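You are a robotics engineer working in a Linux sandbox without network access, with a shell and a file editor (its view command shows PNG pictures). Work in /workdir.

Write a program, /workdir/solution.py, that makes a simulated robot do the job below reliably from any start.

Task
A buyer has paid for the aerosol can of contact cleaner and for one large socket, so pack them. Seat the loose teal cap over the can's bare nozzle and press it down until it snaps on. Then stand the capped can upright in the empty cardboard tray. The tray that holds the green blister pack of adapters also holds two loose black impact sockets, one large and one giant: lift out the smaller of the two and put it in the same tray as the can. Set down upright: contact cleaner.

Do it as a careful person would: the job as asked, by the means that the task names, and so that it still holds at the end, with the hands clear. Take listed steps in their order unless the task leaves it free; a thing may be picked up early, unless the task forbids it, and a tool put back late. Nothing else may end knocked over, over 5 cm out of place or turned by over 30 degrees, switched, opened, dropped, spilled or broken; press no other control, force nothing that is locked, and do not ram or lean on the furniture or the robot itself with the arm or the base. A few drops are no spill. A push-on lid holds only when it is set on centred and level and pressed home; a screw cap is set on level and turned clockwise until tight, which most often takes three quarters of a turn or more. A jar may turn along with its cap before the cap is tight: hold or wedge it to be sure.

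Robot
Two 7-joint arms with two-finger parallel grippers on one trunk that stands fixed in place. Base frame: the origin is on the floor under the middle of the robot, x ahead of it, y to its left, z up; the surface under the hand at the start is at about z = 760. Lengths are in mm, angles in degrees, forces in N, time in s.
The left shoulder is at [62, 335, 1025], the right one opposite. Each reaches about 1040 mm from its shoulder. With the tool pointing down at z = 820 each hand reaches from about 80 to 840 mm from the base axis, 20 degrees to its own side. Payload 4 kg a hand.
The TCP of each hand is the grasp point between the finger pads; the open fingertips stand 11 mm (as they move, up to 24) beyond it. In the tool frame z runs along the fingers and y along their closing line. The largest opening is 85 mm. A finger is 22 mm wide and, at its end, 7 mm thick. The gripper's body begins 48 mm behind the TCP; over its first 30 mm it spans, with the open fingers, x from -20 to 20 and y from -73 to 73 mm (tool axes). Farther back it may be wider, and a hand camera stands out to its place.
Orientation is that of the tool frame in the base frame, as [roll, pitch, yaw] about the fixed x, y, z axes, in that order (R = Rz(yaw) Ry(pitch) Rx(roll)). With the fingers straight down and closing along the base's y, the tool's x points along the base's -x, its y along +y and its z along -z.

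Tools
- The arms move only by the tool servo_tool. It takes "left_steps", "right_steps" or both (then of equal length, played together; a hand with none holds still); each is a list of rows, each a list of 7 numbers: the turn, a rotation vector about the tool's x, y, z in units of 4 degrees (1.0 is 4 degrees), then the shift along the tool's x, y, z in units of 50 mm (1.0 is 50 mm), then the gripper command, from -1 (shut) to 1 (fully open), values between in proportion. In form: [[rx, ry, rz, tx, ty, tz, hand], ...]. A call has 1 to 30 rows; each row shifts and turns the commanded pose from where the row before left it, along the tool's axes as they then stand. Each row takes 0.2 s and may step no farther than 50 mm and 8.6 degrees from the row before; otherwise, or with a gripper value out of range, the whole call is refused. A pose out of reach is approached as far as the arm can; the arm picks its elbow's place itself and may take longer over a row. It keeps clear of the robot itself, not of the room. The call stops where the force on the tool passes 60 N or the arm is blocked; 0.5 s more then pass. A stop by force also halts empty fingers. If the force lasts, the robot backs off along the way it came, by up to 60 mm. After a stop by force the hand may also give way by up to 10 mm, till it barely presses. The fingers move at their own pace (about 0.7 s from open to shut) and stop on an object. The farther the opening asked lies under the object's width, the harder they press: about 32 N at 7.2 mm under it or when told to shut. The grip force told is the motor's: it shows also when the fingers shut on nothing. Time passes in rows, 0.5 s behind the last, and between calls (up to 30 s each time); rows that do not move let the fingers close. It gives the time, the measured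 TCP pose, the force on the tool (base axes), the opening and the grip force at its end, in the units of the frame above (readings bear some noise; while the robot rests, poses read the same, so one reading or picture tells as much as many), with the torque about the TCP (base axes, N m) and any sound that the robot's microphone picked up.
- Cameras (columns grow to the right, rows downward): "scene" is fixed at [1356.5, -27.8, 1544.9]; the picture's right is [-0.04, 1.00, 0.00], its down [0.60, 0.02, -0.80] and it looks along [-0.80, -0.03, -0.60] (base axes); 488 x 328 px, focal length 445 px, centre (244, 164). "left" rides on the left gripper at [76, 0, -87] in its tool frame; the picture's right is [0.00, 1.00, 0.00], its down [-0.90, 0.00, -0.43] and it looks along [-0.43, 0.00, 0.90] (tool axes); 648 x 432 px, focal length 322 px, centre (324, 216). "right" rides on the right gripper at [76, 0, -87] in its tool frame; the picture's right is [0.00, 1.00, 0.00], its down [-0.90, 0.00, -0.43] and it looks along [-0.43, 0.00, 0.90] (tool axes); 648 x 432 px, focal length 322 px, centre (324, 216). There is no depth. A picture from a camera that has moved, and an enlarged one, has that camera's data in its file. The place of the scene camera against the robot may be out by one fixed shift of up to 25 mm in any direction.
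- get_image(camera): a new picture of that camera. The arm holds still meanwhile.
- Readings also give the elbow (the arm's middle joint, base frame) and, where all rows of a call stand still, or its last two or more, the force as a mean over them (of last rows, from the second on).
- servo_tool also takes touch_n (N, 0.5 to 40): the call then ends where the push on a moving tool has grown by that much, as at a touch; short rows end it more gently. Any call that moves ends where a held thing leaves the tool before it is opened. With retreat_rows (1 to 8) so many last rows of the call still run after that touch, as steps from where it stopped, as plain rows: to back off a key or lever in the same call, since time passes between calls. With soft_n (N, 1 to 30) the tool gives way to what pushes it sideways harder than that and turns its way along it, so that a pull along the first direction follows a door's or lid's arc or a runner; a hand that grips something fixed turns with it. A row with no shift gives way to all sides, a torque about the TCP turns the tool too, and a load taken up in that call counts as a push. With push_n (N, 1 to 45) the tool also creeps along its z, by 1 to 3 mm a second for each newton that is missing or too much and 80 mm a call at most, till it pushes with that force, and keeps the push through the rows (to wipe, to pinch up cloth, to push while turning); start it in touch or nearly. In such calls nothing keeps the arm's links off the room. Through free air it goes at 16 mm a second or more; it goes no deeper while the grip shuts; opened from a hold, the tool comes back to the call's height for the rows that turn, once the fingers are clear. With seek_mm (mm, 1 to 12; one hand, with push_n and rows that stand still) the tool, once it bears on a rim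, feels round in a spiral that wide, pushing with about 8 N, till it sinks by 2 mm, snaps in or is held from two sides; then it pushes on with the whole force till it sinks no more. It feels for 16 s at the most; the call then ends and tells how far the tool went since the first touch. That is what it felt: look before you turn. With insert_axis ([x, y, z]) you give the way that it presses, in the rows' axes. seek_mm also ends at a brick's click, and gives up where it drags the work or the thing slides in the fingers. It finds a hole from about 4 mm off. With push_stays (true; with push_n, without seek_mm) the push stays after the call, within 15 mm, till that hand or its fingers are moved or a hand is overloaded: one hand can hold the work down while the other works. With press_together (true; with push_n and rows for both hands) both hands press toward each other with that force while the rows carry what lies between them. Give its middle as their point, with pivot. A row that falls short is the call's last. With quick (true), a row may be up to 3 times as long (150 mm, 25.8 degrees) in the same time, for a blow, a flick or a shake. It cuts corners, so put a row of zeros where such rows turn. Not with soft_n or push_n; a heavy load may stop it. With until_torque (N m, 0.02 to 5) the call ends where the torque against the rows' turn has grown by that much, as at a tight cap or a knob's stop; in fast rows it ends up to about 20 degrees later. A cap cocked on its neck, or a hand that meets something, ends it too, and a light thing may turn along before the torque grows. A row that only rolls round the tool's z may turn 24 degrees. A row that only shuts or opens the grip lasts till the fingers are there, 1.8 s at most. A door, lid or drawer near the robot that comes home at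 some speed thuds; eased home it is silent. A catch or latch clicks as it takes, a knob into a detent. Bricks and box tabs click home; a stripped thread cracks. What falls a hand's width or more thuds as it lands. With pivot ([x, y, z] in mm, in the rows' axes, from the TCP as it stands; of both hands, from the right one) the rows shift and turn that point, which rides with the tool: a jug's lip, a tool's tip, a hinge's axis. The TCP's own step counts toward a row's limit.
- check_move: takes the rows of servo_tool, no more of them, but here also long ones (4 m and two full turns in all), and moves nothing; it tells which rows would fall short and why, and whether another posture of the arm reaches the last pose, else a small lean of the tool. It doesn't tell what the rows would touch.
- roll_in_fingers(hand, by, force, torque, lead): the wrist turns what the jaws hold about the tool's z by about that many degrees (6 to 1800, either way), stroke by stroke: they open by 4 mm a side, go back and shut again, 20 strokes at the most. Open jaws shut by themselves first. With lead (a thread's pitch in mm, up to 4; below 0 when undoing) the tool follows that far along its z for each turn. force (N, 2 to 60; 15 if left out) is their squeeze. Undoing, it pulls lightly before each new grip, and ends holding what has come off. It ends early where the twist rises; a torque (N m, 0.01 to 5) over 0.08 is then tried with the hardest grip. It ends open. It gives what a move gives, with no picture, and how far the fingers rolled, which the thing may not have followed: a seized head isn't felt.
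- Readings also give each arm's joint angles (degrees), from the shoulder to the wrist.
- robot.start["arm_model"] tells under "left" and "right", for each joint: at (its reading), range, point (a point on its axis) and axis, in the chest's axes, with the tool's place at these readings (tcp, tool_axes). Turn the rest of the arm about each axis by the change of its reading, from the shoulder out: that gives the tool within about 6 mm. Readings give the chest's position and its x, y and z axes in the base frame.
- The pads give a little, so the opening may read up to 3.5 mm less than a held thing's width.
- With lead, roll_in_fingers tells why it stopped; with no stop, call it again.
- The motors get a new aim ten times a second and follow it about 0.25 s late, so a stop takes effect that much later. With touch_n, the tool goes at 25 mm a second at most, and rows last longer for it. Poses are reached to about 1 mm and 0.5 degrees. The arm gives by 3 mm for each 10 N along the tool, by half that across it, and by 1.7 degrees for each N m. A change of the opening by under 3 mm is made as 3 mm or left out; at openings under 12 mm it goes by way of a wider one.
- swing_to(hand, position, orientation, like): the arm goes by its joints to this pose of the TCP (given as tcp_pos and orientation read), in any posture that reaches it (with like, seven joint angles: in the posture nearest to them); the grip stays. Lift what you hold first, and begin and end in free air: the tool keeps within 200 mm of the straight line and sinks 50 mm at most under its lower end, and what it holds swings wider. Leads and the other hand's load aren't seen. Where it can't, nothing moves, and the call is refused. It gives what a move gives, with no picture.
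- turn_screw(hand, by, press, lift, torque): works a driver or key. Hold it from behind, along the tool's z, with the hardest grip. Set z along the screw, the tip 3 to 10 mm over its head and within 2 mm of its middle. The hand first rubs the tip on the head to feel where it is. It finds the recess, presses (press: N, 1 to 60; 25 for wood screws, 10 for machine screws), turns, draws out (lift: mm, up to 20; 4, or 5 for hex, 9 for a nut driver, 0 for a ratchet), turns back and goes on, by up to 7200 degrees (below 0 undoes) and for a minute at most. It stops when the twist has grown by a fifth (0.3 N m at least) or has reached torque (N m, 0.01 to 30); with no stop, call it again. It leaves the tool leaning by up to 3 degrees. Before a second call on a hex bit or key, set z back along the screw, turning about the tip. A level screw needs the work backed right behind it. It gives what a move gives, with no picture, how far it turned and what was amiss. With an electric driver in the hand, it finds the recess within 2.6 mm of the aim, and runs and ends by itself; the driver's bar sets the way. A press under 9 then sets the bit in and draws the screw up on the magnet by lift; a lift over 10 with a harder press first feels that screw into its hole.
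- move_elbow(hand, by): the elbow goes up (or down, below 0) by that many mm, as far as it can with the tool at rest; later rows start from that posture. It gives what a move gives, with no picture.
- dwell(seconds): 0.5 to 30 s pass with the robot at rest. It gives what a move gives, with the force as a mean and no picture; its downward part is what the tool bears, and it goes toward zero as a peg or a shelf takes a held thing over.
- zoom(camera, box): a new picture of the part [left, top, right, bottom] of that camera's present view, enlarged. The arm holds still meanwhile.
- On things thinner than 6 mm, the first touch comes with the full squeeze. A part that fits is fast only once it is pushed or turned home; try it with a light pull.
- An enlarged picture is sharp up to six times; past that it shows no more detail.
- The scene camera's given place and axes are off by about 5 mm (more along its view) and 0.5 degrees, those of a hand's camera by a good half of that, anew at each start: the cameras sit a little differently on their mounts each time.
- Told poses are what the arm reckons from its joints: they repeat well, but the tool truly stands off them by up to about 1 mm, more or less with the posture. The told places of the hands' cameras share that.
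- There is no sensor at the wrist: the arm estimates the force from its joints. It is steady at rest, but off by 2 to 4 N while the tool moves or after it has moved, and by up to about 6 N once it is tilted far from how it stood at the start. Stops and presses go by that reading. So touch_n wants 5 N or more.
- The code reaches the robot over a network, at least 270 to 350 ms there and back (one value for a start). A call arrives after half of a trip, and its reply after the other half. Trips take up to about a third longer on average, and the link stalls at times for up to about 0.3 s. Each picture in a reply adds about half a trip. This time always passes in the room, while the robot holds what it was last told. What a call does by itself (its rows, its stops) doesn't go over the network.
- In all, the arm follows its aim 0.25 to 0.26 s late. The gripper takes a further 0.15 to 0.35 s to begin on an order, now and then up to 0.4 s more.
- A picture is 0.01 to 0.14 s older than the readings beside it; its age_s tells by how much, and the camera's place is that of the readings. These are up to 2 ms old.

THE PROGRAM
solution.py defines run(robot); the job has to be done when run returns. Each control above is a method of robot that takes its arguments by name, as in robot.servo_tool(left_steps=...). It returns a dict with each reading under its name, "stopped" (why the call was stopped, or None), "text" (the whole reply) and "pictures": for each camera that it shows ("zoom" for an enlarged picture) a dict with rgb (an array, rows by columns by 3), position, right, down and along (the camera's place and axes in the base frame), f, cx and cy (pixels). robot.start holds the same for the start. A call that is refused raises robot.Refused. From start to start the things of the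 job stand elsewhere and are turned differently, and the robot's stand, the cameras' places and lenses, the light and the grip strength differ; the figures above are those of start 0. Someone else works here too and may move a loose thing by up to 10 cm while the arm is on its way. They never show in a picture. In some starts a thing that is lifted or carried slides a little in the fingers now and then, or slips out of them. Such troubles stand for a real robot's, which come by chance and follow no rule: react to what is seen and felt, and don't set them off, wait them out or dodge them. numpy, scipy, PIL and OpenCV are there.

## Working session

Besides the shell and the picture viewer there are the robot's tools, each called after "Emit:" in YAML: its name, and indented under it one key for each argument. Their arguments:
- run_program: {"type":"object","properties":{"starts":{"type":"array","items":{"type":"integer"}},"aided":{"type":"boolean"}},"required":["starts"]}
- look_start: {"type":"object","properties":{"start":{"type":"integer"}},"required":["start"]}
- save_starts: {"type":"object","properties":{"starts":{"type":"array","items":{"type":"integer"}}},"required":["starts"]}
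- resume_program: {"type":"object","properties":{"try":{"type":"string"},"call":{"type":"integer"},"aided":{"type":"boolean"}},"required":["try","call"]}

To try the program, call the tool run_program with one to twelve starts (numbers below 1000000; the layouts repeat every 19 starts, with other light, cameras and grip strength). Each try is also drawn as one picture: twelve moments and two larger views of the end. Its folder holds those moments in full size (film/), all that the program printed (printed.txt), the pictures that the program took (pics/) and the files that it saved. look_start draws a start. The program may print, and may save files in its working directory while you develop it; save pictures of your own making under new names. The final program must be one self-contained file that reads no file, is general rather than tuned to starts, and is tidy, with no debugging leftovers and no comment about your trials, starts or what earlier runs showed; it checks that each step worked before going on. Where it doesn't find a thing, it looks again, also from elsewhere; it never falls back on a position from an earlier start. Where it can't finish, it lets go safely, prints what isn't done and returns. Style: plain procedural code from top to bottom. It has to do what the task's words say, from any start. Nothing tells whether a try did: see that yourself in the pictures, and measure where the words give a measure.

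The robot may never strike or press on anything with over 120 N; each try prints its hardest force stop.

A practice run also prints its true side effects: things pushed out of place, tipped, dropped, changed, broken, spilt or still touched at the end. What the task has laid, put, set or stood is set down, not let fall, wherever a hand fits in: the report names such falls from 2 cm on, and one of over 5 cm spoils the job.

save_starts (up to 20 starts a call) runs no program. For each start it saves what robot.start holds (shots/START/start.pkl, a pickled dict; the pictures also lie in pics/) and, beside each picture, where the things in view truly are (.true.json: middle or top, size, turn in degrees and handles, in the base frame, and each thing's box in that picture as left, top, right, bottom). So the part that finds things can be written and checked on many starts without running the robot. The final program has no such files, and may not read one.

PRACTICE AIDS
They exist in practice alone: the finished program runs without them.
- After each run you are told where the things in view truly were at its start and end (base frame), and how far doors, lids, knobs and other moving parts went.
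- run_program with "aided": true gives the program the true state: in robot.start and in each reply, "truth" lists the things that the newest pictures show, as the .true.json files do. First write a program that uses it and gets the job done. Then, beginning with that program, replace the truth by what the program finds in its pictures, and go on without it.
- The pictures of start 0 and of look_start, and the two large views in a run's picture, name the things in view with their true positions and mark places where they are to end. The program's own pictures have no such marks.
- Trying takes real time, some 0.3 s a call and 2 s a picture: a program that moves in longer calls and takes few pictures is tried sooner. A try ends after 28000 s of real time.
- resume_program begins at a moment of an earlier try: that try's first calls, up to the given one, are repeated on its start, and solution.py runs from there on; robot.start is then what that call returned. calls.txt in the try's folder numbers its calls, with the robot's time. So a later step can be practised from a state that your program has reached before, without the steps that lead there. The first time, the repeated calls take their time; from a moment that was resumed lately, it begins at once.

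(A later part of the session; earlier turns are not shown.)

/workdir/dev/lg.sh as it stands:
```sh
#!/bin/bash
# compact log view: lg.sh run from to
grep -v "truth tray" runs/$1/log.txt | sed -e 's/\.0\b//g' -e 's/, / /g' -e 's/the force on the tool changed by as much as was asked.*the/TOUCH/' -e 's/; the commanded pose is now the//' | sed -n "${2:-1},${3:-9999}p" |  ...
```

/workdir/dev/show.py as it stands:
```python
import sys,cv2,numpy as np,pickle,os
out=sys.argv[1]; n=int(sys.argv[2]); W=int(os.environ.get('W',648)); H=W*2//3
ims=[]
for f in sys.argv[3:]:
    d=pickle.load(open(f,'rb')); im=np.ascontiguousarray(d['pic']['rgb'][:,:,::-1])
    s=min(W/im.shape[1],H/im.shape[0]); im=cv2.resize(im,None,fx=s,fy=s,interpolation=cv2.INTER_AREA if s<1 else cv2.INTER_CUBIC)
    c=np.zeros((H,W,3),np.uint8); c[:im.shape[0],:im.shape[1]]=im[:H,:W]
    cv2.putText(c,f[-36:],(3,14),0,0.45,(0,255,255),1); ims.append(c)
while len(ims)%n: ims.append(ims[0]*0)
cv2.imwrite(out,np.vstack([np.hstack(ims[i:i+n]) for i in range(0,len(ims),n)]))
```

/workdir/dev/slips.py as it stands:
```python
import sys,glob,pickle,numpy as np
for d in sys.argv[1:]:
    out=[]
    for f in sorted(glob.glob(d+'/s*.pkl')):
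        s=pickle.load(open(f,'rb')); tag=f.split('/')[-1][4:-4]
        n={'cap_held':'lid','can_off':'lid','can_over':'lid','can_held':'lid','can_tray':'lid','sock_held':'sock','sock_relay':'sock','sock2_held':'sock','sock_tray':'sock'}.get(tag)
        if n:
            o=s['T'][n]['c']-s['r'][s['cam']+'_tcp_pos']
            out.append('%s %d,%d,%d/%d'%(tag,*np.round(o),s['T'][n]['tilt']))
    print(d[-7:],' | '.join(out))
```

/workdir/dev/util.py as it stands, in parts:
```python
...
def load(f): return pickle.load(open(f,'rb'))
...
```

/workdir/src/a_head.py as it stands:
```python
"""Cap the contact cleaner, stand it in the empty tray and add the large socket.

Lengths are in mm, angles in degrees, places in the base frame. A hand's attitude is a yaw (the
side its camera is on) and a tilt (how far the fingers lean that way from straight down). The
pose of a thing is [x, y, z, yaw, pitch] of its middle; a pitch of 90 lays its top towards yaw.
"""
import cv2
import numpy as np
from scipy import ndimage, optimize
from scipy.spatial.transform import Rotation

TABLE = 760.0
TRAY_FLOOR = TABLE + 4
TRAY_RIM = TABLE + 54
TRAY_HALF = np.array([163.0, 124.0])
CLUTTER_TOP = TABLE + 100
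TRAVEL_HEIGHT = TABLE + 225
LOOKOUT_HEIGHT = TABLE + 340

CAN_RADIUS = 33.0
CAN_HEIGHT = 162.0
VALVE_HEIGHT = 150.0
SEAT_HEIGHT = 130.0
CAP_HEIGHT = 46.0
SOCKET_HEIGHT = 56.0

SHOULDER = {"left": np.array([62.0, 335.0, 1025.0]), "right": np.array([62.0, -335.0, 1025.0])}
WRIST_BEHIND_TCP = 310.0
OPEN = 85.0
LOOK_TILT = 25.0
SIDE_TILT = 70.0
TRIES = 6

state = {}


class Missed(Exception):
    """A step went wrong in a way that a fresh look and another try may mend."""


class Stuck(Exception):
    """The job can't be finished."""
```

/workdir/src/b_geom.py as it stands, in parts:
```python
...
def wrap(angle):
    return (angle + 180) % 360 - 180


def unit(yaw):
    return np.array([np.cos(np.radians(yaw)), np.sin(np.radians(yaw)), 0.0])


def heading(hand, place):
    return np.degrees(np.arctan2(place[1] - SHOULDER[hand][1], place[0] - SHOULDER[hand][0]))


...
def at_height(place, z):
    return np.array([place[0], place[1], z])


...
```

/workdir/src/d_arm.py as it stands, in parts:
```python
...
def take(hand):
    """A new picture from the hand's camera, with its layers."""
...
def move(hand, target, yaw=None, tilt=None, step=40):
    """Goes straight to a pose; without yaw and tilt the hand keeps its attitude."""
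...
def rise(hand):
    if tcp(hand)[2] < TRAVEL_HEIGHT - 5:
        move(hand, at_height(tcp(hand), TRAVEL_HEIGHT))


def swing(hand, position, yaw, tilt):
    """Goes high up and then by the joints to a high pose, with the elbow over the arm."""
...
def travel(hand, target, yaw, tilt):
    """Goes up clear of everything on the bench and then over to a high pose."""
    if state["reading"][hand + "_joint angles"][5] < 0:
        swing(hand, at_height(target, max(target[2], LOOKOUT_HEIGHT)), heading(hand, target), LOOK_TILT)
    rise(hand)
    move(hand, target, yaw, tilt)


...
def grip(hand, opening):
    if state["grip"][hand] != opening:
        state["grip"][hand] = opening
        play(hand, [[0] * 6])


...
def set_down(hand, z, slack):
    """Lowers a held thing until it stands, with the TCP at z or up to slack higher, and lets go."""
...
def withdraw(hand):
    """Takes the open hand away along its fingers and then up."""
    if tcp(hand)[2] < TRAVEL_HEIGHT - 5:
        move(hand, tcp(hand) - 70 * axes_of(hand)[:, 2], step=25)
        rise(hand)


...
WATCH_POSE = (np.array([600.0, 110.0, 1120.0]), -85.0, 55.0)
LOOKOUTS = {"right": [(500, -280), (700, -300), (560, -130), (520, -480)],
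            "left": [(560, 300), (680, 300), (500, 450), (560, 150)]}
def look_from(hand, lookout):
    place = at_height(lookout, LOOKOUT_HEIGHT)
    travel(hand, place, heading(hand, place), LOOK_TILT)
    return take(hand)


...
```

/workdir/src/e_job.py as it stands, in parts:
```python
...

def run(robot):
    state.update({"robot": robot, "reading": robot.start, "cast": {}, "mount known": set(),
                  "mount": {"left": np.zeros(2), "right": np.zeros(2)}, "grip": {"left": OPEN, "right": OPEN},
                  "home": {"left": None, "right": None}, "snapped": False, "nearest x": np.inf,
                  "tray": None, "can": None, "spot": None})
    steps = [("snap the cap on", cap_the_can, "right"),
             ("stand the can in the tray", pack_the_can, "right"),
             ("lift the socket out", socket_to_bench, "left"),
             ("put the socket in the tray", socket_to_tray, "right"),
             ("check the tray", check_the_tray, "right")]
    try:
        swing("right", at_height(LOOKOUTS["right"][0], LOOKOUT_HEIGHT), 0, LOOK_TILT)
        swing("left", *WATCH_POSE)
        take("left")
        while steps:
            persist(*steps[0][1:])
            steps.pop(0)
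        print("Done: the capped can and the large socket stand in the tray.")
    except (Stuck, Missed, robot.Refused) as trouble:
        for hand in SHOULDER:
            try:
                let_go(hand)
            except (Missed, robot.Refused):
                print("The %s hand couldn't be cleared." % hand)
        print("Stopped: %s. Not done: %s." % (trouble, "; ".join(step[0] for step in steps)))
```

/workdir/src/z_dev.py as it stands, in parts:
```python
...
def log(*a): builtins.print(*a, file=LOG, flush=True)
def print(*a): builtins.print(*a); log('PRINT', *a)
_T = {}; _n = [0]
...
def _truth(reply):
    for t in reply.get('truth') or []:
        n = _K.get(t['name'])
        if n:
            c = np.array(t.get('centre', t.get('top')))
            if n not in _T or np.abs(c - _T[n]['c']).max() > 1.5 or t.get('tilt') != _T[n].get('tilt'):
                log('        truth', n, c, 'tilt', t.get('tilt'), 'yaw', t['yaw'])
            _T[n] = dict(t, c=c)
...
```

Emit:
run_program:
  starts: [1,4,6,10,13,18]
  aided: true

```text
start 1: the program ran to its end; ended at 265 s after 160 calls; force stops 0; side effects: socket large tipped; picture: runs/010_start1/film.png
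truly, at the start (base frame, mm): contact cleaner can middle [457.0, -213.0, 841.0], turned -17.0 degrees; sold tray top [750.0, -310.0, 764.0], turned -90.0 degrees; large impact socket middle [587.0, 275.0, 792.0], turned -52.0 degrees; impact socket middle [520.0, 55.0, 796.0], turned -4.0 degrees; impact socket middle [613.0, 24.0, 794.0], turned -57.0 degrees; sliding head middle [567.0, 183.0, 838.0], slid to 0.0 (shut -171.0, open 197.0); sliding t-bar middle [554.0, 184.0, 838.0], turned 175.0 degrees; impact socket middle [547.0, 116.0, 795.0], turned -17.0 degrees; drive adapter middle [637.0, 151.0, 827.0], turned -6.0 degrees; impact socket middle [430.0, 36.0, 794.0], turned -34.0 degrees; impact socket middle [637.0, 86.0, 794.0], turned -26.0 degrees; socket middle [487.0, 130.0, 796.0], turned -86.0 degrees; heavy socket tray middle [551.0, 69.0, 790.0], turned -90.0 degrees; impact socket middle [598.0, 136.0, 790.0], turned -59.0 degrees; impact socket middle [699.0, 13.0, 794.0], turned -71.0 degrees; socket middle [418.0, 111.0, 794.0], turned -21.0 degrees
truly, at the end (base frame, mm): contact cleaner can middle [804.0, -310.0, 844.0], turned -43.0 degrees; sold tray top [750.0, -310.0, 764.0], turned -90.0 degrees; large impact socket middle [490.0, -386.0, 790.0], turned -105.0 degrees; sliding head middle [567.0, 183.0, 838.0], slid to 0.0 (shut -171.0, open 197.0); sliding t-bar middle [554.0, 184.0, 838.0], turned 175.0 degrees; drive adapter middle [637.0, 151.0, 827.0], turned -6.0 degrees; impact socket middle [637.0, 86.0, 794.0], turned -26.0 degrees; impact socket middle [547.0, 116.0, 795.0], turned -17.0 degrees; drive adapter middle [676.0, 163.0, 810.0], turned -77.0 degrees; impact socket middle [598.0, 136.0, 790.0], turned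 -59.0 degrees; impact socket middle [613.0, 24.0, 794.0], turned -57.0 degrees; impact socket middle [520.0, 55.0, 796.0], turned -4.0 degrees; impact socket middle [679.0, 124.0, 789.0], turned -77.0 degrees; socket middle [487.0, 130.0, 796.0], turned -86.0 degrees; impact socket middle [707.0, 80.0, 791.0], turned -55.0 degrees; heavy socket tray middle [551.0, 69.0, 790.0], turned -90.0 degrees
truly, parts that move: sliding head slides from -171 (shut) to 197 (open) mm: 0 at the start, 0 to 0 on the way, 0 at the end
Trying again: the can slid in the fingers
Trying again: the held thing slipped out
Trying again: the held thing slipped out
Stopped: the socket isn't to be seen. Not done: put the socket in the tray; check the tray.

start 4: the program ran to its end; ended at 196 s after 118 calls; force stops 0; side effects: lubricant can/cap is still touched; socket large is still touched; picture: runs/010_start4/film.png
truly, at the start (base frame, mm): contact cleaner can middle [524.0, -252.0, 841.0], turned -136.0 degrees; sold tray top [850.0, -360.0, 764.0], turned -90.0 degrees; large impact socket middle [687.0, 225.0, 792.0], turned -52.0 degrees; impact socket middle [530.0, -14.0, 794.0], turned -34.0 degrees; socket middle [518.0, 61.0, 794.0], turned -21.0 degrees; impact socket middle [620.0, 5.0, 796.0], turned -4.0 degrees; socket middle [587.0, 80.0, 796.0], turned -86.0 degrees; sliding t-bar middle [654.0, 134.0, 838.0], turned 175.0 degrees; sliding head middle [667.0, 133.0, 838.0], slid to 0.0 (shut -171.0, open 197.0); impact socket middle [647.0, 66.0, 795.0], turned -17.0 degrees; heavy socket tray middle [651.0, 19.0, 790.0], turned -90.0 degrees; drive adapter middle [737.0, 101.0, 827.0], turned -6.0 degrees; impact socket middle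 [713.0, -26.0, 794.0], turned -57.0 degrees; impact socket middle [698.0, 86.0, 790.0], turned -59.0 degrees; impact socket middle [737.0, 36.0, 794.0], turned -26.0 degrees; extension bar middle [694.0, 122.0, 774.0], turned 178.0 degrees
truly, at the end (base frame, mm): contact cleaner can middle [965.0, -408.0, 845.0], turned -138.0 degrees; sold tray top [850.0, -360.0, 764.0], turned -90.0 degrees; large impact socket middle [886.0, -386.0, 821.0], turned -77.0 degrees; sold tray middle [850.0, -360.0, 787.0], turned -90.0 degrees; lid middle [965.0, -408.0, 917.0], turned -50.0 degrees; ratchet handle middle [845.0, -575.0, 777.0], turned 0.0 degrees; deep socket middle [979.0, -177.0, 791.0], turned 7.0 degrees; socket middle [924.0, -162.0, 780.0], turned 3.0 degrees; extension bar middle [835.0, -620.0, 771.0], turned 0.0 degrees; impact socket middle [1044.0, -173.0, 779.0], turned -4.0 degrees; new stock tray middle [845.0, -660.0, 787.0], turned -90.0 degrees; sliding t-bar middle [654.0, 134.0, 838.0], turned 175.0 degrees; sliding head middle [667.0, 133.0, 838.0], slid to 0.0 (shut -171.0, open 197.0); flat screwdriver middle [845.0, -660.0, 776.0], turned 0.0 degrees; deep socket middle [953.0, -83.0, 774.0], turned -88.0 degrees; socket middle [1107.0, -163.0, 779.0], turned 1.0 degrees
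truly, parts that move: sliding head slides from -171 (shut) to 197 (open) mm: 0 at the start, 0 to 0 on the way, 0 at the end
Trying again: the right arm was stopped
The right hand couldn't be cleared.
Stopped: the right arm was stopped. Not done: put the socket in the tray; check the tray.

start 6: the program ran to its end; ended at 287 s after 165 calls; force stops 0; side effects: none; picture: runs/010_start6/film.png
truly, at the start (base frame, mm): contact cleaner can middle [653.0, -411.0, 841.0], turned 176.0 degrees; sold tray top [877.0, -383.0, 764.0], turned -87.0 degrees; large impact socket middle [637.0, 225.0, 792.0], turned -52.0 degrees; impact socket middle [570.0, 5.0, 796.0], turned -4.0 degrees; impact socket middle [480.0, -14.0, 794.0], turned -34.0 degrees; sliding t-bar middle [604.0, 134.0, 838.0], turned 175.0 degrees; sliding head middle [617.0, 133.0, 838.0], slid to 0.0 (shut -171.0, open 197.0); socket middle [537.0, 80.0, 796.0], turned -86.0 degrees; lid middle [510.0, -350.0, 783.0], turned -90.0 degrees; impact socket middle [597.0, 66.0, 795.0], turned -17.0 degrees; socket middle [468.0, 61.0, 794.0], turned -21.0 degrees; impact socket middle [663.0, -26.0, 794.0], turned -57.0 degrees; drive adapter middle [687.0, 101.0, 827.0], turned -6.0 degrees; heavy socket tray middle [601.0, 19.0, 790.0], turned -90.0 degrees; impact socket middle [687.0, 36.0, 794.0], turned -26.0 degrees; impact socket middle [648.0, 86.0, 790.0], turned -59.0 degrees
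truly, at the end (base frame, mm): contact cleaner can middle [932.0, -376.0, 844.0], turned 151.0 degrees; sold tray top [877.0, -383.0, 764.0], turned -87.0 degrees; large impact socket middle [798.0, -366.0, 792.0], turned -142.0 degrees; lid middle [932.0, -376.0, 916.0], turned -132.0 degrees; sliding head middle [617.0, 133.0, 838.0], slid to 0.0 (shut -171.0, open 197.0); sliding t-bar middle [604.0, 134.0, 838.0], turned 175.0 degrees; drive adapter middle [687.0, 101.0, 827.0], turned -6.0 degrees; impact socket middle [597.0, 66.0, 795.0], turned -17.0 degrees; socket middle [537.0, 80.0, 796.0], turned -86.0 degrees; sold tray middle [877.0, -383.0, 787.0], turned -87.0 degrees; impact socket middle [648.0, 86.0, 790.0], turned -59.0 degrees; impact socket middle [570.0, 5.0, 796.0], turned -4.0 degrees; drive adapter middle [726.0, 113.0, 810.0], turned -77.0 degrees; impact socket middle [687.0, 36.0, 794.0], turned -26.0 degrees; extension bar middle [644.0, 122.0, 774.0], turned 178.0 degrees; socket middle [468.0, 61.0, 794.0], turned -21.0 degrees
truly, parts that move: sliding head slides from -171 (shut) to 197 (open) mm: 0 at the start, 0 to 0 on the way, 0 at the end
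Trying again: the can slid in the fingers
Trying again: the can slid in the fingers
Done: the capped can and the large socket stand in the tray.

start 10: the program ran to its end; ended at 197 s after 114 calls; force stops 0; side effects: none; picture: runs/010_start10/film.png
truly, at the start (base frame, mm): contact cleaner can middle [701.0, -176.0, 841.0], turned -89.0 degrees; sold tray top [750.0, -360.0, 764.0], turned -90.0 degrees; large impact socket middle [587.0, 225.0, 792.0], turned -52.0 degrees; lid middle [460.0, -350.0, 783.0], turned -90.0 degrees; sliding t-bar middle [554.0, 134.0, 838.0], turned 175.0 degrees; sliding head middle [567.0, 133.0, 838.0], slid to 0.0 (shut -171.0, open 197.0); socket middle [487.0, 80.0, 796.0], turned -86.0 degrees; socket middle [418.0, 61.0, 794.0], turned -21.0 degrees; impact socket middle [520.0, 5.0, 796.0], turned -4.0 degrees; impact socket middle [430.0, -14.0, 794.0], turned -34.0 degrees; impact socket middle [547.0, 66.0, 795.0], turned -17.0 degrees; drive adapter middle [637.0, 101.0, 827.0], turned -6.0 degrees; heavy socket tray middle [551.0, 19.0, 790.0], turned -90.0 degrees; impact socket middle [598.0, 86.0, 790.0], turned -59.0 degrees; impact socket middle [613.0, -26.0, 794.0], turned -57.0 degrees; impact socket middle [637.0, 36.0, 794.0], turned -26.0 degrees
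truly, at the end (base frame, mm): contact cleaner can middle [802.0, -357.0, 844.0], turned -119.0 degrees; sold tray top [750.0, -360.0, 764.0], turned -90.0 degrees; large impact socket middle [668.0, -396.0, 792.0], turned -66.0 degrees; lid middle [802.0, -357.0, 916.0], turned -104.0 degrees; sliding head middle [567.0, 133.0, 838.0], slid to 0.0 (shut -171.0, open 197.0); sliding t-bar middle [554.0, 134.0, 838.0], turned 175.0 degrees; drive adapter middle [637.0, 101.0, 827.0], turned -6.0 degrees; drive adapter middle [676.0, 113.0, 810.0], turned -77.0 degrees; impact socket middle [598.0, 86.0, 790.0], turned -59.0 degrees; impact socket middle [547.0, 66.0, 795.0], turned -17.0 degrees; sold tray middle [750.0, -360.0, 787.0], turned -90.0 degrees; impact socket middle [637.0, 36.0, 794.0], turned -26.0 degrees; flat screwdriver middle [867.0, 186.0, 873.0], turned 3.0 degrees; impact socket middle [679.0, 74.0, 789.0], turned -77.0 degrees; socket middle [487.0, 80.0, 796.0], turned -86.0 degrees; flat screwdriver middle [847.0, 182.0, 841.0], turned 3.0 degrees
truly, parts that move: sliding head slides from -171 (shut) to 197 (open) mm: 0 at the start, 0 to 0 on the way, 0 at the end
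Done: the capped can and the large socket stand in the tray.

start 13: the program ran to its end; ended at 312 s after 172 calls; force stops 0; side effects: socket large tipped; picture: runs/010_start13/film.png
truly, at the start (base frame, mm): contact cleaner can middle [410.0, -85.0, 841.0], turned -79.0 degrees; sold tray top [750.0, -260.0, 764.0], turned -90.0 degrees; large impact socket middle [587.0, 325.0, 792.0], turned -52.0 degrees; sliding t-bar middle [554.0, 234.0, 838.0], turned 175.0 degrees; socket middle [418.0, 161.0, 794.0], turned -21.0 degrees; sliding head middle [567.0, 233.0, 838.0], slid to 0.0 (shut -171.0, open 197.0); impact socket middle [430.0, 86.0, 794.0], turned -34.0 degrees; socket middle [487.0, 180.0, 796.0], turned -86.0 degrees; impact socket middle [520.0, 105.0, 796.0], turned -4.0 degrees; impact socket middle [547.0, 166.0, 795.0], turned -17.0 degrees; drive adapter middle [637.0, 201.0, 827.0], turned -6.0 degrees; heavy socket tray middle [551.0, 118.0, 790.0], turned -90.0 degrees; impact socket middle [598.0, 186.0, 790.0], turned -59.0 degrees; impact socket middle [613.0, 74.0, 794.0], turned -57.0 degrees; impact socket middle [637.0, 136.0, 794.0], turned -26.0 degrees; lid middle [460.0, -250.0, 783.0], turned -90.0 degrees
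truly, at the end (base frame, mm): contact cleaner can middle [815.0, -256.0, 844.0], turned -164.0 degrees; sold tray top [750.0, -260.0, 764.0], turned -90.0 degrees; large impact socket middle [484.0, -172.0, 790.0], turned 175.0 degrees; sliding head middle [567.0, 233.0, 838.0], slid to 0.0 (shut -171.0, open 197.0); sliding t-bar middle [554.0, 234.0, 838.0], turned 175.0 degrees; drive adapter middle [637.0, 201.0, 827.0], turned -6.0 degrees; impact socket middle [547.0, 166.0, 795.0], turned -17.0 degrees; impact socket middle [520.0, 105.0, 796.0], turned -4.0 degrees; socket middle [487.0, 180.0, 796.0], turned -86.0 degrees; impact socket middle [598.0, 186.0, 790.0], turned -59.0 degrees; impact socket middle [637.0, 136.0, 794.0], turned -26.0 degrees; impact socket middle [613.0, 74.0, 794.0], turned -57.0 degrees; drive adapter middle [676.0, 213.0, 810.0], turned -77.0 degrees; heavy socket tray middle [551.0, 118.0, 790.0], turned -90.0 degrees; impact socket middle [679.0, 174.0, 789.0], turned -77.0 degrees; socket middle [418.0, 161.0, 794.0], turned -21.0 degrees
truly, parts that move: sliding head slides from -171 (shut) to 197 (open) mm: 0 at the start, 0 to 0 on the way, 0 at the end; pliers handle turns from 0 (shut) to 32 (open) degrees: 13 at the start, 13 to 13 on the way, 13 at the end
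Trying again: the can slid in the fingers
Trying again: the can slid in the fingers
Trying again: the can slid in the fingers
Trying again: the held thing slipped out
Stopped: the large socket isn't to be seen. Not done: lift the socket out; put the socket in the tray; check the tray.

start 18: the program ran to its end; ended at 267 s after 166 calls; force stops 0; side effects: none; picture: runs/010_start18/film.png
truly, at the start (base frame, mm): contact cleaner can middle [616.0, -212.0, 841.0], turned 135.0 degrees; sold tray top [850.0, -360.0, 764.0], turned -90.0 degrees; large impact socket middle [687.0, 225.0, 792.0], turned -52.0 degrees; sliding t-bar middle [654.0, 134.0, 838.0], turned 175.0 degrees; socket middle [518.0, 61.0, 794.0], turned -21.0 degrees; impact socket middle [530.0, -14.0, 794.0], turned -34.0 degrees; socket middle [587.0, 80.0, 796.0], turned -86.0 degrees; sliding head middle [667.0, 133.0, 838.0], slid to 0.0 (shut -171.0, open 197.0); impact socket middle [620.0, 5.0, 796.0], turned -4.0 degrees; impact socket middle [647.0, 66.0, 795.0], turned -17.0 degrees; lid middle [560.0, -350.0, 783.0], turned -90.0 degrees; drive adapter middle [737.0, 101.0, 827.0], turned -6.0 degrees; heavy socket tray middle [651.0, 18.0, 790.0], turned -90.0 degrees; impact socket middle [698.0, 86.0, 790.0], turned -59.0 degrees; impact socket middle [713.0, -26.0, 794.0], turned -57.0 degrees; impact socket middle [737.0, 36.0, 794.0], turned -26.0 degrees
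truly, at the end (base frame, mm): contact cleaner can middle [908.0, -358.0, 844.0], turned 95.0 degrees; sold tray top [850.0, -360.0, 764.0], turned -90.0 degrees; large impact socket middle [770.0, -359.0, 792.0], turned -75.0 degrees; lid middle [908.0, -358.0, 916.0], turned -115.0 degrees; sliding t-bar middle [654.0, 134.0, 838.0], turned 175.0 degrees; sliding head middle [667.0, 133.0, 838.0], slid to 0.0 (shut -171.0, open 197.0); drive adapter middle [737.0, 101.0, 827.0], turned -6.0 degrees; socket middle [587.0, 80.0, 796.0], turned -86.0 degrees; impact socket middle [647.0, 66.0, 795.0], turned -17.0 degrees; sold tray middle [850.0, -360.0, 787.0], turned -90.0 degrees; socket middle [518.0, 61.0, 794.0], turned -21.0 degrees; impact socket middle [620.0, 5.0, 796.0], turned -4.0 degrees; impact socket middle [698.0, 86.0, 790.0], turned -59.0 degrees; impact socket middle [530.0, -14.0, 794.0], turned -34.0 degrees; giant impact socket middle [611.0, 264.0, 806.0], turned -122.0 degrees; impact socket middle [737.0, 36.0, 794.0], turned -26.0 degrees
truly, parts that move: sliding head slides from -171 (shut) to 197 (open) mm: 0 at the start, 0 to 0 on the way, 0 at the end
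Trying again: the held thing slipped out
Trying again: the held thing slipped out
Trying again: the held thing slipped out
Done: the capped can and the large socket stand in the tray.
```

```bash
cd /workdir && cat > dev/sl.py <<'E'
import sys,re
n=int(sys.argv[1])
for d in sys.argv[2:]:
    L=[l.rstrip() for l in open(d+'/log.txt') if 'truth tray' not in l and 'side_yaw' not in l and 'find_tray' not in l]
    print('==',d)
    last=-1
    for i,l in enumerate(L):
        if l.startswith('PRINT') and 'Done' not in l:
            for j in range(max(last+1,i-n),i+1):
                x=L[j]; x=re.sub(r'J \[[^]]*\] el \d+','',x); x=re.sub(r'\.\d\b','',x).replace(',','').replace('; the commanded pose is now the','').replace('the force on the tool changed by as much as was asked; the','TOUCH')
                x=re.sub(r"\['pic(\d+)' 'arr' ",r'p\1 ',x)
                print(re.sub(' +',' ',x)[:130])
            last=i; print()
E
python dev/sl.py 9 runs/010_start1 runs/010_start18 runs/010_start6
```

```text
== runs/010_start1
 t87 r [532 -236 920] [53 69] F [-2 0 0] gap 65 38 
 truth can [ 522. -248. 842.] tilt 1 yaw 15
 truth lid [ 524. -248. 914.] tilt 1 yaw 5
 find_held_cap p20 [535 -233 983 53 0]] -> [525 -247 911 53 2] 0.0s
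 t90 r [532 -237 920] [52 69] F [-2 0 1] gap 65 38 
 t91 r [532 -237 920] [52 69] F [-2 -0 -0] gap 66 38 TOUCH
 t92 r [532 -237 920] [52 69] F [-2 -0 -1] gap 85 0 
 truth can [ 523. -249. 841.] tilt 0 yaw 15
 truth lid [ 524. -249. 913.] tilt 0 yaw 4
PRINT Trying again: the can slid in the fingers

 roomiest_yaw ['left' 'pic42' 'brown' [585 275 792 38 0] [585 275 808] 10 74] -> -61 0.0s
 t172 l [554 279 984] [-6 24] F [-0 -1 0] gap 74 0 
 t174 l [585 275 984] [-61 10] F [-1 -2 0] gap 74 0 
 t176 l [585 274 878] [-61 10] F [0 -0 1] gap 74 0 
 find_socket ['pic43' [585 275 792 38 0] 110 'card'] -> [586 274 792 38 0] 0.1s
 t180 l [585 274 807] [-61 10] F [-0 -1 1] gap 74 0 
 t182 l [586 275 808] [-61 10] F [0 0 1] gap 58 38 
 t184 l [585 275 896] [-61 10] F [-0 -1 0] gap 40 0 the held thing left the tool
 truth sock [585. 275. 792.] tilt 0 yaw -55
PRINT Trying again: the held thing slipped out

 find_socket ['pic49' [466 -215 788 36 0] 150 'bench'] -> [466 -216 788 36 0] 0.2s
 roomiest_yaw ['right' 'pic49' 'bench' [466 -216 788 36 0] [466 -216 797] 25 85 [807 -310 917 0 0]] -> 16 0.0s
 t234 r [466 -214 985] [16 25] F [0 -0 -1] gap 85 0 
 t235 r [466 -216 866] [16 25] F [-0 -0 -0] gap 85 0 
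 find_socket ['pic50' [466 -216 788 36 0] 150 'bench'] -> [466 -215 788 36 0] 0.2s
 t240 r [466 -215 797] [16 25] F [0 0 -0] gap 85 0 
 t242 r [466 -215 797] [16 25] F [-0 1 1] gap 58 38 
 t244 r [467 -216 886] [16 25] F [0 -1 -1] gap 40 0 the held thing left the tool
 truth sock [ 540. -292. 799.] tilt 103 yaw 125
PRINT Trying again: the held thing slipped out

 find_socket ['pic53' [467 -215 760] 150 'bench'] -> None 0.0s
 find_socket ['pic54' [467 -215 760] 150 'bench'] -> None 0.1s
 t258 r [559 -129 1098] [22 25] F [-0 -0 -2] gap 85 0 
 t259 r [560 -130 1100] [22 25] F [-0 0 -1] gap 85 0 
 find_socket ['pic55' [467 -215 760] 150 'bench'] -> None 0.1s
 find_socket ['pic56' [467 -215 760] 150 'bench'] -> None 0.1s
 t264 r [519 -479 1100] [-17 25] F [1 1 -1] gap 85 0 
 find_socket ['pic57' [467 -215 760] 150 'bench'] -> None 0.1s
 find_socket ['pic58' [467 -215 760] 150 'bench'] -> None 0.1s
PRINT Stopped: the socket isn't to be seen. Not done: put the socket in the tray; check the tray.

== runs/010_start18
 t171 r [541 -186 868] [122 25] F [0 -0 0] gap 85 0 
 find_socket ['pic42' [540 -187 788 47 0] 150 'bench'] -> [542 -187 788 47 0] 0.3s
 t176 r [541 -186 796] [122 24] F [2 0 2] gap 85 0 
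 t178 r [541 -186 795] [122 24] F [1 -0 3] gap 58 38 
 t180 r [539 -186 885] [122 24] F [1 -0 -8] gap 58 38 
 truth sock [ 540. -187. 878.] tilt 0 yaw -43
 place_for_socket [[848 -358 787 -0 0] [911 -358 917 0 0] 35 25] -> [768 -358 799] 0.0s
 t182 r [614 -242 884] [81 24] F [1 -0 0] gap 40 0 the held thing left the tool thud
 truth sock [ 592. -224. 788.] tilt 0 yaw -69
PRINT Trying again: the held thing slipped out

 t193 r [559 -229 984] [12 24] F [0 -0 1] gap 85 0 
 find_socket ['pic45' [591 -222 788 21 0] 150 'bench'] -> [590 -223 788 20 0] 0.3s
 roomiest_yaw ['right' 'pic45' 'bench' [590 -223 788 20 0] [590 -223 797] 25 85 [911 -358 917 0 0]] -> 11 0.0s
 t195 r [590 -223 984] [12 25] F [-2 -1 0] gap 85 0 
 t196 r [590 -224 867] [12 25] F [1 -0 1] gap 85 0 
 find_socket ['pic46' [590 -223 788 20 0] 150 'bench'] -> [589 -223 788 22 0] 0.2s
 t201 r [589 -225 798] [12 25] F [0 -1 0] gap 85 0 
 t203 r [590 -225 798] [12 25] F [0 -0 0] gap 59 39 
 t204 r [590 -223 887] [12 25] F [0 -0 -0] gap 40 0 the held thing left the tool
PRINT Trying again: the held thing slipped out

 t218 r [589 -224 867] [11 25] F [-0 -1 0] gap 85 0 
 find_socket ['pic49' [590 -224 788 21 0] 150 'bench'] -> [589 -224 788 23 0] 0.2s
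 t223 r [588 -225 797] [11 25] F [-0 -0 1] gap 85 0 
 t225 r [588 -225 797] [11 25] F [-0 -1 1] gap 58 38 
 t226 r [590 -223 886] [11 25] F [-0 -1 -7] gap 58 39 
 truth sock [ 593. -223. 877.] tilt 0 yaw -68
 place_for_socket [[847 -358 787 -0 0] [911 -358 917 0 0] 37 25] -> [767 -358 801] 0.0s
 t229 r [685 -295 885] [4 24] F [-1 -1 0] gap 40 0 the held thing left the tool thud
 truth sock [ 646. -284. 788.] tilt 0 yaw -69
PRINT Trying again: the held thing slipped out

== runs/010_start6
 truth lid [ 656. -411. 933.] tilt 0 yaw -110
 find_held_cap p19 [654 -411 981 17 0]] -> [655 -411 933 17 -2] 0.0s
 t87 r [652 -412 915] [17 69] F [-1 3 6] gap 65 23 
 truth can [ 657. -411. 857.] tilt 0 yaw 173
 truth lid [ 657. -411. 929.] tilt 0 yaw -110
 t90 r [652 -413 899] [17 70] F [-2 1 9] gap 65 24 TOUCH
 truth can [ 657. -412. 841.] tilt 0 yaw 173
 truth lid [ 657. -412. 913.] tilt 0 yaw -110
 t91 r [652 -413 899] [17 70] F [-2 1 9] gap 85 0 
PRINT Trying again: the can slid in the fingers

 truth lid [ 671. -407. 916.] tilt 1 yaw -111
 find_held_cap p26 [656 -411 981 17 0]] -> [671 -407 916 17 -0] 0.0s
 t126 r [652 -413 919] [17 69] F [-3 0 3] gap 65 23 
 t128 r [653 -412 916] [17 69] F [-2 1 3] gap 65 23 TOUCH
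 truth can [ 671. -409. 841.] tilt 1 yaw 172
 truth lid [ 672. -407. 914.] tilt 1 yaw -111
 t129 r [653 -412 916] [17 70] F [-3 1 5] gap 85 0 
 truth can [ 670. -410. 841.] tilt 0 yaw 172
 truth lid [ 670. -410. 913.] tilt 0 yaw -111
PRINT Trying again: the can slid in the fingers
```

```bash
cd /workdir && python dev/sl.py 9 runs/010_start13 runs/010_start4
```

```text
== runs/010_start13
 truth lid [412. -78. 913.] tilt 2 yaw -53
 find_held_cap p20 [410 -83 983 80 0]] -> [413 -69 908 80 3] 0.0s
 t93 r [410 -87 919] [80 70] F [-4 2 2] gap 66 25 
 t95 r [410 -87 919] [80 70] F [-2 2 -1] gap 66 25 TOUCH
 truth can [411. -78. 841.] tilt 1 yaw -66
 truth lid [412. -77. 913.] tilt 1 yaw -53
 t97 r [411 -87 919] [80 70] F [-2 1 0] gap 85 0 
 truth can [409. -79. 841.] tilt 0 yaw -66
 truth lid [410. -79. 912.] tilt 0 yaw -53
PRINT Trying again: the can slid in the fingers

 t138 r [537 -136 918] [57 70] F [-2 0 -1] gap 66 25 
 truth can [ 533. -134. 843.] tilt 3 yaw -103
 truth lid [ 537. -137. 914.] tilt 3 yaw -90
 t140 r [537 -136 917] [57 69] F [-1 2 -2] gap 65 25 TOUCH
 truth can [ 534. -135. 842.] tilt 2 yaw -103
 truth lid [ 537. -136. 913.] tilt 2 yaw -90
 t141 r [537 -137 918] [57 69] F [-1 2 -2] gap 85 0 
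 truth can [ 530. -135. 841.] tilt 0 yaw -102
 truth lid [ 531. -135. 912.] tilt 0 yaw -89
PRINT Trying again: the can slid in the fingers

 t178 r [529 -137 904] [63 70] F [-1 2 -5] gap 65 25 
 truth can [ 531. -136. 856.] tilt 1 yaw -106
 truth lid [ 531. -135. 927.] tilt 1 yaw -93
 t180 r [530 -136 890] [63 69] F [-0 4 -3] gap 65 25 TOUCH
 truth can [ 531. -135. 841.] tilt 1 yaw -106
 truth lid [ 531. -134. 913.] tilt 1 yaw -93
 t182 r [529 -137 890] [63 69] F [-1 3 -0] gap 84 0 
 truth can [ 533. -136. 841.] tilt 0 yaw -107
 truth lid [ 533. -136. 912.] tilt 0 yaw -94
PRINT Trying again: the can slid in the fingers

 t274 l [588 325 984] [114 10] F [-2 -1 -0] gap 74 0 
 t276 l [588 325 877] [114 10] F [-1 -1 0] gap 74 0 
 find_socket ['pic60' [588 325 792 38 0] 110 'card'] -> [588 326 792 38 0] 0.1s
 t280 l [588 325 808] [114 10] F [-1 -0 1] gap 74 0 
 t282 l [588 325 808] [114 10] F [-2 -1 2] gap 58 25 
 t284 l [588 325 938] [114 10] F [-1 0 -7] gap 58 26 
 truth sock [588. 325. 922.] tilt 0 yaw -52
 t289 l [479 -162 940] [-35 10] F [-0 -1 0] gap 40 0 the held thing left the tool thud
 truth sock [ 484. -172. 790.] tilt 92 yaw 175
PRINT Trying again: the held thing slipped out

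 find_socket ['pic61' [609 480 840] 240 'card'] -> None 0.6s
 t302 l [680 300 1101] [-3 25] F [-1 0 -0] gap 85 0 
 find_pack ['pic62'] -> None 0.0s
 t305 l [500 449 1099] [15 25] F [-1 0 -1] gap 85 0 
 find_pack ['pic63'] -> [568 491 840] 0.0s
 find_socket ['pic63' [568 491 840] 240 'card'] -> None 0.5s
 t310 l [558 150 1100] [-20 25] F [-0 0 -0] gap 85 0 
 t311 l [560 149 1099] [-20 24] F [-1 -0 0] gap 84 0 
 find_pack ['pic64'] -> None 0.0s
PRINT Stopped: the large socket isn't to be seen. Not done: lift the socket out; put the socket in the tray; check the tray.

== runs/010_start4
 t181 r [527 -191 795] [27 24] F [-1 0 0] gap 85 0 
 t183 r [527 -191 795] [27 25] F [-0 1 4] gap 59 22 
 t185 r [526 -192 884] [27 25] F [0 1 -8] gap 59 23 
 truth sock [ 525. -193. 877.] tilt 0 yaw -40
 place_for_socket [[849 -357 787 -0 0] [772 -317 917 0 0] 35 25] -> [929 -397 799] 0.0s
 t190 r [902 -385 829] [-2 22] F [-0 1 -4] gap 58 23 : the arm was blocked (hand on something outside); the comma
 truth can [ 967. -409. 845.] tilt 1 yaw -138
 truth sock [ 900. -386. 819.] tilt 2 yaw -77
 truth lid [ 968. -409. 917.] tilt 1 yaw -50
PRINT Trying again: the right arm was stopped

 t193 r [896 -386 830] [-2 21] F [0 1 -5] gap 58 22 the arm was blocked (hand on something outside); the comman
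 truth can [ 966. -409. 845.] tilt 0 yaw -138
 truth sock [ 893. -386. 820.] tilt 4 yaw -77
 truth lid [ 965. -409. 917.] tilt 0 yaw -50
 t195 r [889 -386 832] [-2 19] F [0 -0 -5] gap 58 22 the arm was blocked (hand on something outside); the comman
 truth can [ 966. -408. 845.] tilt 1 yaw -138
 truth sock [ 886. -386. 821.] tilt 5 yaw -77
 truth lid [ 965. -408. 917.] tilt 1 yaw -50
PRINT The right hand couldn't be cleared.

PRINT Stopped: the right arm was stopped. Not done: put the socket in the tray; check the tray.
```

```bash
cd /workdir && python dev/slips.py runs/005_* runs/006_* | sed 's/sock/s/g; s/_held/H/g'; sed -n 69,101p runs/006_start4/solution.py | cut -c1-170
```

```text
_start0 capH 0,0,-15/1 | can_off 0,0,-21/1 | can_over -1,0,-21/1 | canH 0,0,7/0 | can_tray 1,0,7/1 | sH 0,0,-18/0 | s_relay -1,0,-19/0 | s2H 0,1,-9/0 | s_tray 0,0,-11/1
_start1 capH 1,0,-15/1 | can_off 1,0,-14/0 | can_over 0,0,-15/0 | canH 1,1,7/1 | can_tray -2,0,6/1 | sH 0,0,-18/0 | s_relay 1,-1,-17/1 | s2H -1,0,-10/0 | s_tray -2,0,-12/1
start10 capH 1,-1,-15/0 | can_off 1,-2,-14/0 | can_over 1,0,-16/1 | canH 0,-1,7/1 | can_tray -1,-1,7/0 | sH 0,0,-17/1 | s_relay -1,-1,-17/0 | s2H 1,0,-8/1 | s_tray 1,0,-9/0
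start11 capH -1,0,-14/0 | can_off -1,-1,-14/0 | can_over 0,-1,-14/0 | canH 0,0,8/0 | can_tray -1,0,7/1 | sH -1,1,-17/0 | s_relay -1,0,-17/0 | s2H 0,-1,-9/0 | s_tray -1,0,-9/1
_start2 capH 1,0,-16/0 | can_off 0,0,-16/0 | can_over 0,0,-16/0 | canH 1,0,6/0 | can_tray 0,0,6/0 | sH 0,-1,-18/0 | s_relay 0,-1,-15/0 | s2H -1,0,-9/0 | s_tray -1,-1,-8/0
_start3 capH 0,0,-15/1 | can_off 1,1,-15/0 | can_over 1,2,-15/1 | canH 0,0,7/1 | can_tray 0,2,6/0 | sH -1,-1,-18/0 | s_relay -2,0,-18/0 | s2H 0,1,-9/0 | s_tray -1,1,-9/0
_start4 capH 0,1,-15/1 | can_off 0,0,-15/0 | can_over -1,0,-15/1 | canH 0,0,7/0 | can_tray -1,0,6/0 | sH 1,0,-18/1 | s_relay 0,0,-17/0 | s2H 1,0,-8/0 | s_tray 0,0,-10/1
_start5 capH 1,1,-15/0 | can_off -2,-18,-202/0 | can_over -57,-138,-192/0 | capH 1,0,-14/0 | can_off 1,0,-15/0 | can_over 1,0,-15/0 | canH 0,0,7/0 | can_tray 0,0,7/0 | sH 0,0,-18/1 | s_relay 0,0,-24/0 | s2H 0,0,-7/0 | s_tray 1,0,-10/1
_start6 capH 0,1,-15/0 | can_off 0,1,-22/0 | can_over 1,0,-21/0 | canH 1,0,6/0 | can_tray -1,0,3/1 | sH 0,0,-17/1 | s_relay 0,-1,-17/0 | s2H 0,0,-9/0 | s_tray -1,0,-9/0
_start7 capH 0,0,-14/0 | can_off 0,0,-15/1 | can_over -1,1,-14/0 | canH 0,0,7/1 | can_tray 0,-1,6/0 | sH 1,0,-17/0 | s_relay -1,0,-17/0 | s2H 0,-1,-8/0 | s_tray -1,-1,-6/0
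_start8 capH 0,0,-31/0 | capH 0,-2,-14/0 | can_off 1,0,-15/0 | can_over 0,0,-14/0 | canH 1,0,6/0 | can_tray 0,-1,6/0 | sH -1,0,-18/0 | s_relay -1,1,-18/0 | s2H 1,0,-10/0 | s_tray 0,1,-9/0
_start9 capH 1,0,-14/0 | capH 1,1,-14/0 | can_off -1,0,-23/0 | can_over 0,0,-22/0 | canH 0,0,7/0 | canH 70,20,-132/90 | canH 70,21,-132/90 | sH 1,0,-17/0 | s_relay 1,0,-18/0 | s2H 1,0,-7/89 | s_tray 1,0,-14/92
    h='right'
    for attempt in range(3):
        d=T['lid']['c']-T['can']['c']; hd=heading(h,T['lid']['c'])
        yaw=hd+np.clip((np.degrees(np.arctan2(d[1],d[0]))-hd+180)%360-180,-130,130)
        if np.linalg.norm(d[:2])>170: yaw=hd
        R=ori(yaw)
        hover(h,'lid',980,R,'cap_hi'); hover(h,'lid',850,R,'cap_lo')
        go(h,xy('lid',797),R,step=25); grip(h,60)
        go(h,xy('lid',815),R,step=20); shot(h,'cap_held')
        if not held(h): grip(h,85); go(h,xy('lid',980),R); continue
        go(h,xy('lid',985),R); 
        R=ori(heading(h,T['can']['c']))
        hover(h,'can',985,R,'can_off',-45*R[:,0]); hover(h,'can',975,R,'can_over')
        if not held(h): grip(h,85); shot(h,'lost'); shot('scene','lost'); continue
        off=pose(h)[0]-T['lid']['c']; off[2]=0; print('off',off)
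        go(h,xy('can',942)+off,R,step=20); grip(h,56)
        r=go(h,xy('can',915)+off,R,step=2,touch_n=28)
        grip(h,85); go(h,xy('can',1000),R); shot(h,'capped')
        if 'snap' in r.get('heard',''): break
    tray=T['tray']['c']
    for attempt in range(3):
        R=ori(heading(h,T['can']['c']),25)
        hover(h,'can',990,R,'capped_tilt')
        go(h,xy('can',906),R,step=25); grip(h,50)
        go(h,xy('can',925),R,step=20); shot(h,'can_held')
        go(h,xy('can',985),R)
        if not held(h): grip(h,85); shot(h,'lost'); shot('scene','lost'); continue
        R=ori(heading(h,tray),25)
        hover(h,'tray',985,R,'can_tray',(20,0,0))
        if not held(h): grip(h,85); shot(h,'lost'); shot('scene','lost'); continue
        go(h,xy('tray',930)+[20,0,0],R); go(h,xy('tray',890)+[20,0,0],R,step=3,touch_n=6)
        grip(h,85); go(h,pose(h)[0]+[0,0,90],R); shot(h,'can_set'); break
    go(h,[450,-480,1050],ori(-15,10))
```

```bash
cd /workdir && grep -n "find_cap.*894" runs/010_*/log.txt | cut -c1-130; dev/lg.sh 010_start4 | grep -B12 -A3 "find_cap.*894" | grep -v "truth lid" | cut -c1-150 | head -20; n=$(grep "find_cap.*894" runs/010_start4/log.txt | head -1 | sed "s/.*pic\([0-9]*\).*/\1/"); python dev/show.py /tmp/a.png 2 runs/010_start4/p0${n}_right.pkl runs/010_start4/p0$((n+1))_left.pkl
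```

```text
runs/010_start1/log.txt:172:   find_cap ['pic36', 894.0] -> [807.8, -310.5, 917.0, 0.0, 0.0] 0.0s
runs/010_start10/log.txt:137:   find_cap ['pic28', 894.0] -> [801.7, -356.8, 917.0, 0.0, 0.0] 0.0s
runs/010_start10/log.txt:225:   find_cap ['pic41', 894.0] -> [802.1, -356.2, 917.0, 0.0, 0.0] 0.0s
runs/010_start13/log.txt:243:   find_cap ['pic53', 894.0] -> [816.2, -255.6, 917.0, 0.0, 0.0] 0.0s
runs/010_start18/log.txt:136:   find_cap ['pic31', 894.0] -> [911.2, -358.7, 917.0, 0.0, 0.0] 0.0s
runs/010_start18/log.txt:325:   find_cap ['pic56', 894.0] -> [908.9, -357.9, 917.0, 0.0, 0.0] 0.0s
runs/010_start4/log.txt:145:   find_cap ['pic31', 894.0] -> [772.8, -317.7, 917.0, 0.0, 0.0] 0.0s
runs/010_start6/log.txt:223:   find_cap ['pic42', 894.0] -> [934.3, -376.2, 917.0, 0.0, 0.0] 0.0s
runs/010_start6/log.txt:314:   find_cap ['pic55', 894.0] -> [932.6, -376.2, 917.0, 0.0, 0.0] 0.0s
        truth can [ 770. -318.  911.] tilt 1 yaw -170
   find_held_cap ['pic30' 'arr' [769 -318 1021.1 19 0]] -> [772 -317.1 982.3 19 -4.4] 0.0s
    t102.7 r [766.7 -318.7 909.2] [18.9 70.2] F [-0.6 1 -3] gap 65.3 22.4 J [-13 49 -4 108 37 -49 -12] el 1302  
        truth can [ 771. -318.  861.] tilt 1 yaw -170
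    t105.2 r [766.7 -319.1 892.4] [18.9 70.2] F [-1.6 1.3 -1.2] gap 65.3 22.7 J [-13 51 -3 108 36 -51 -11] el 1290  TOUCH  
        truth can [ 770. -318.  845.] tilt 0 yaw -170
    t106.8 r [766.8 -319.1 892.5] [18.8 70.2] F [-1.7 1.6 0.7] gap 85.2 0.1 J [-13 51 -3 108 36 -51 -11] el 1289  
    t109.4 r [695.6 -342.3 919] [18.9 70.1] F [-1.2 1.9 0.6] gap 85.2 0 J [-19 44 -3 120 40 -57 -9] el 1326  
   find_cap ['pic31' 894] -> [772.8 -317.7 917 0 0] 0.0s
    t112 r [696.2 -343 1060.2] [18.9 70.1] F [-1 1.8 0.1] gap 85.2 0 J [-24 25 -9 115 55 -38 -31] el 1406  
    t117.6 r [500 -279.9 1099.6] [7.2 25.3] F [0.3 1.9 -0.1] gap 85.2 0.2 J [-14 1 -20 101 0 53 1] el 1445  
    t118.6 r [500.1 -279.9 1099.6] [7.2 24.9] F [0.6 0.5 1.4] gap 85.2 0 J [-14 1 -20 101 0 53 1] el 1445  
```

View /tmp/a.png

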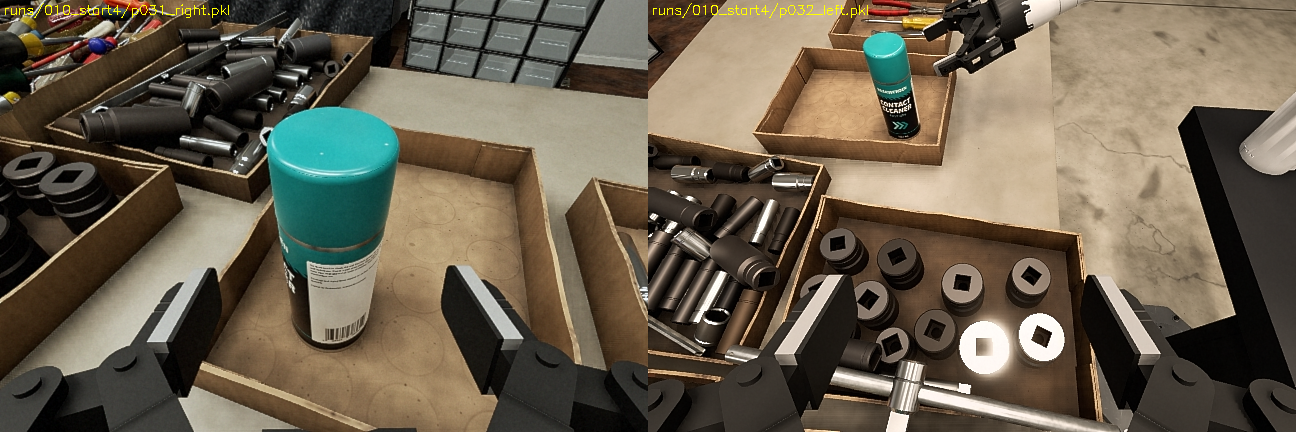

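```bash
cd /workdir && python - <<'E'
p='src/e_job.py'; s=open(p).read()
a=s.index("def run(robot):")
old=s[a:s.index("    steps = [(")]
body=old[len("def run(robot):\n"):]
s=s.replace(old,"def begin(robot):\n"+body+"\n\ndef run(robot):\n    begin(robot)\n")
open(p,'w').write(s)
E
cat > build.sh <<'E'
#!/bin/bash
cd /workdir
cat src/a_head.py src/b_geom.py src/c_see.py src/d_arm.py src/e_job.py > solution.py
[ "$1" = dev ] && cat src/z_dev.py $2 >> solution.py
python -m py_compile solution.py && wc -l solution.py; rm -rf __pycache__
E
python - <<'E'
p='/workdir/src/z_dev.py'; s=open(p).read()
s=s.replace("log('        truth', n, c, 'tilt', t.get('tilt'), 'yaw', t['yaw'])","if n != 'tray' or n not in _T or np.abs(c - _T[n]['c'])[:2].max() > 1.5: log('        truth', n, c, 'tilt', t.get('tilt'), 'yaw', t['yaw'])")
s+="\n"
open(p,'w').write(s)
E
python -c "
import pickle
d=pickle.load(open('/workdir/runs/010_start13/p064_left.pkl','rb')); print(d['T']['sock'])"; grep -n "thud" runs/010_start13/log.txt | cut -c1-30; grep -n " 28[0-9]\.[0-9] s\| 29[0-5]\.[0-9] s" runs/010_start13/calls.txt | tr '\n' ' '; tail -1 runs/010_start1/calls.txt
cat > dev/e1.py <<'E'
def run(robot):
    begin(robot); _truth(robot.start)
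    state['mount known']={'left','right'}
    rise('left'); swing('left',*WATCH_POSE); take('left')
    for lo in LOOKOUTS['right'][:3]: look_from('right',lo)
    c=_T['sock']['c']; log(_T['sock'])
    for aside,off in ((0,32),(50,32),(0,100),(-60,100)):
        yaw=heading('right',c)+aside
        travel('right',at_height(c,TRAVEL_HEIGHT)-off*unit(yaw),yaw,25); take('right')
    yaw=heading('right',c)+wrap(2*(_T['sock']['yaw']-heading('right',c)))/2
    travel('right',at_height(c,TRAVEL_HEIGHT),yaw,0); move('right',at_height(c,860)); take('right')
    move('right',at_height(c,789),step=15); grip('right',50); take('right')
    move('right',at_height(c,860),step=15)
    t=_T['tray']['c']; a=np.array([t[0]-80,t[1],860]); move('right',a,heading('right',a),0,step=20)
    set_down('right',793,10); withdraw('right'); take('right'); take('left')
    look_from('right',t-[50,0,0]); look_from('right',LOOKOUTS['right'][0])
E
./build.sh dev dev/e1.py
```

```text
{'name': 'large impact socket', 'centre': [484.0, -172.0, 790.0], 'size': [60.0, 60.0, 56.0], 'yaw': 175.0, 'tilt': 92, 'foot_top_z': [756.0, 824.0], 'c': array([ 484., -172.,  790.])}
271:    t289.3 l [479.5, -162.
157:157 280.5 s servo_tool 158:158 282.1 s servo_tool 159:159 284.2 s servo_tool 160:160 289.3 s servo_tool 161:161 291.1 s servo_tool 162:162 292.6 s servo_tool 160 265.1 s get_image
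1010 solution.py
```

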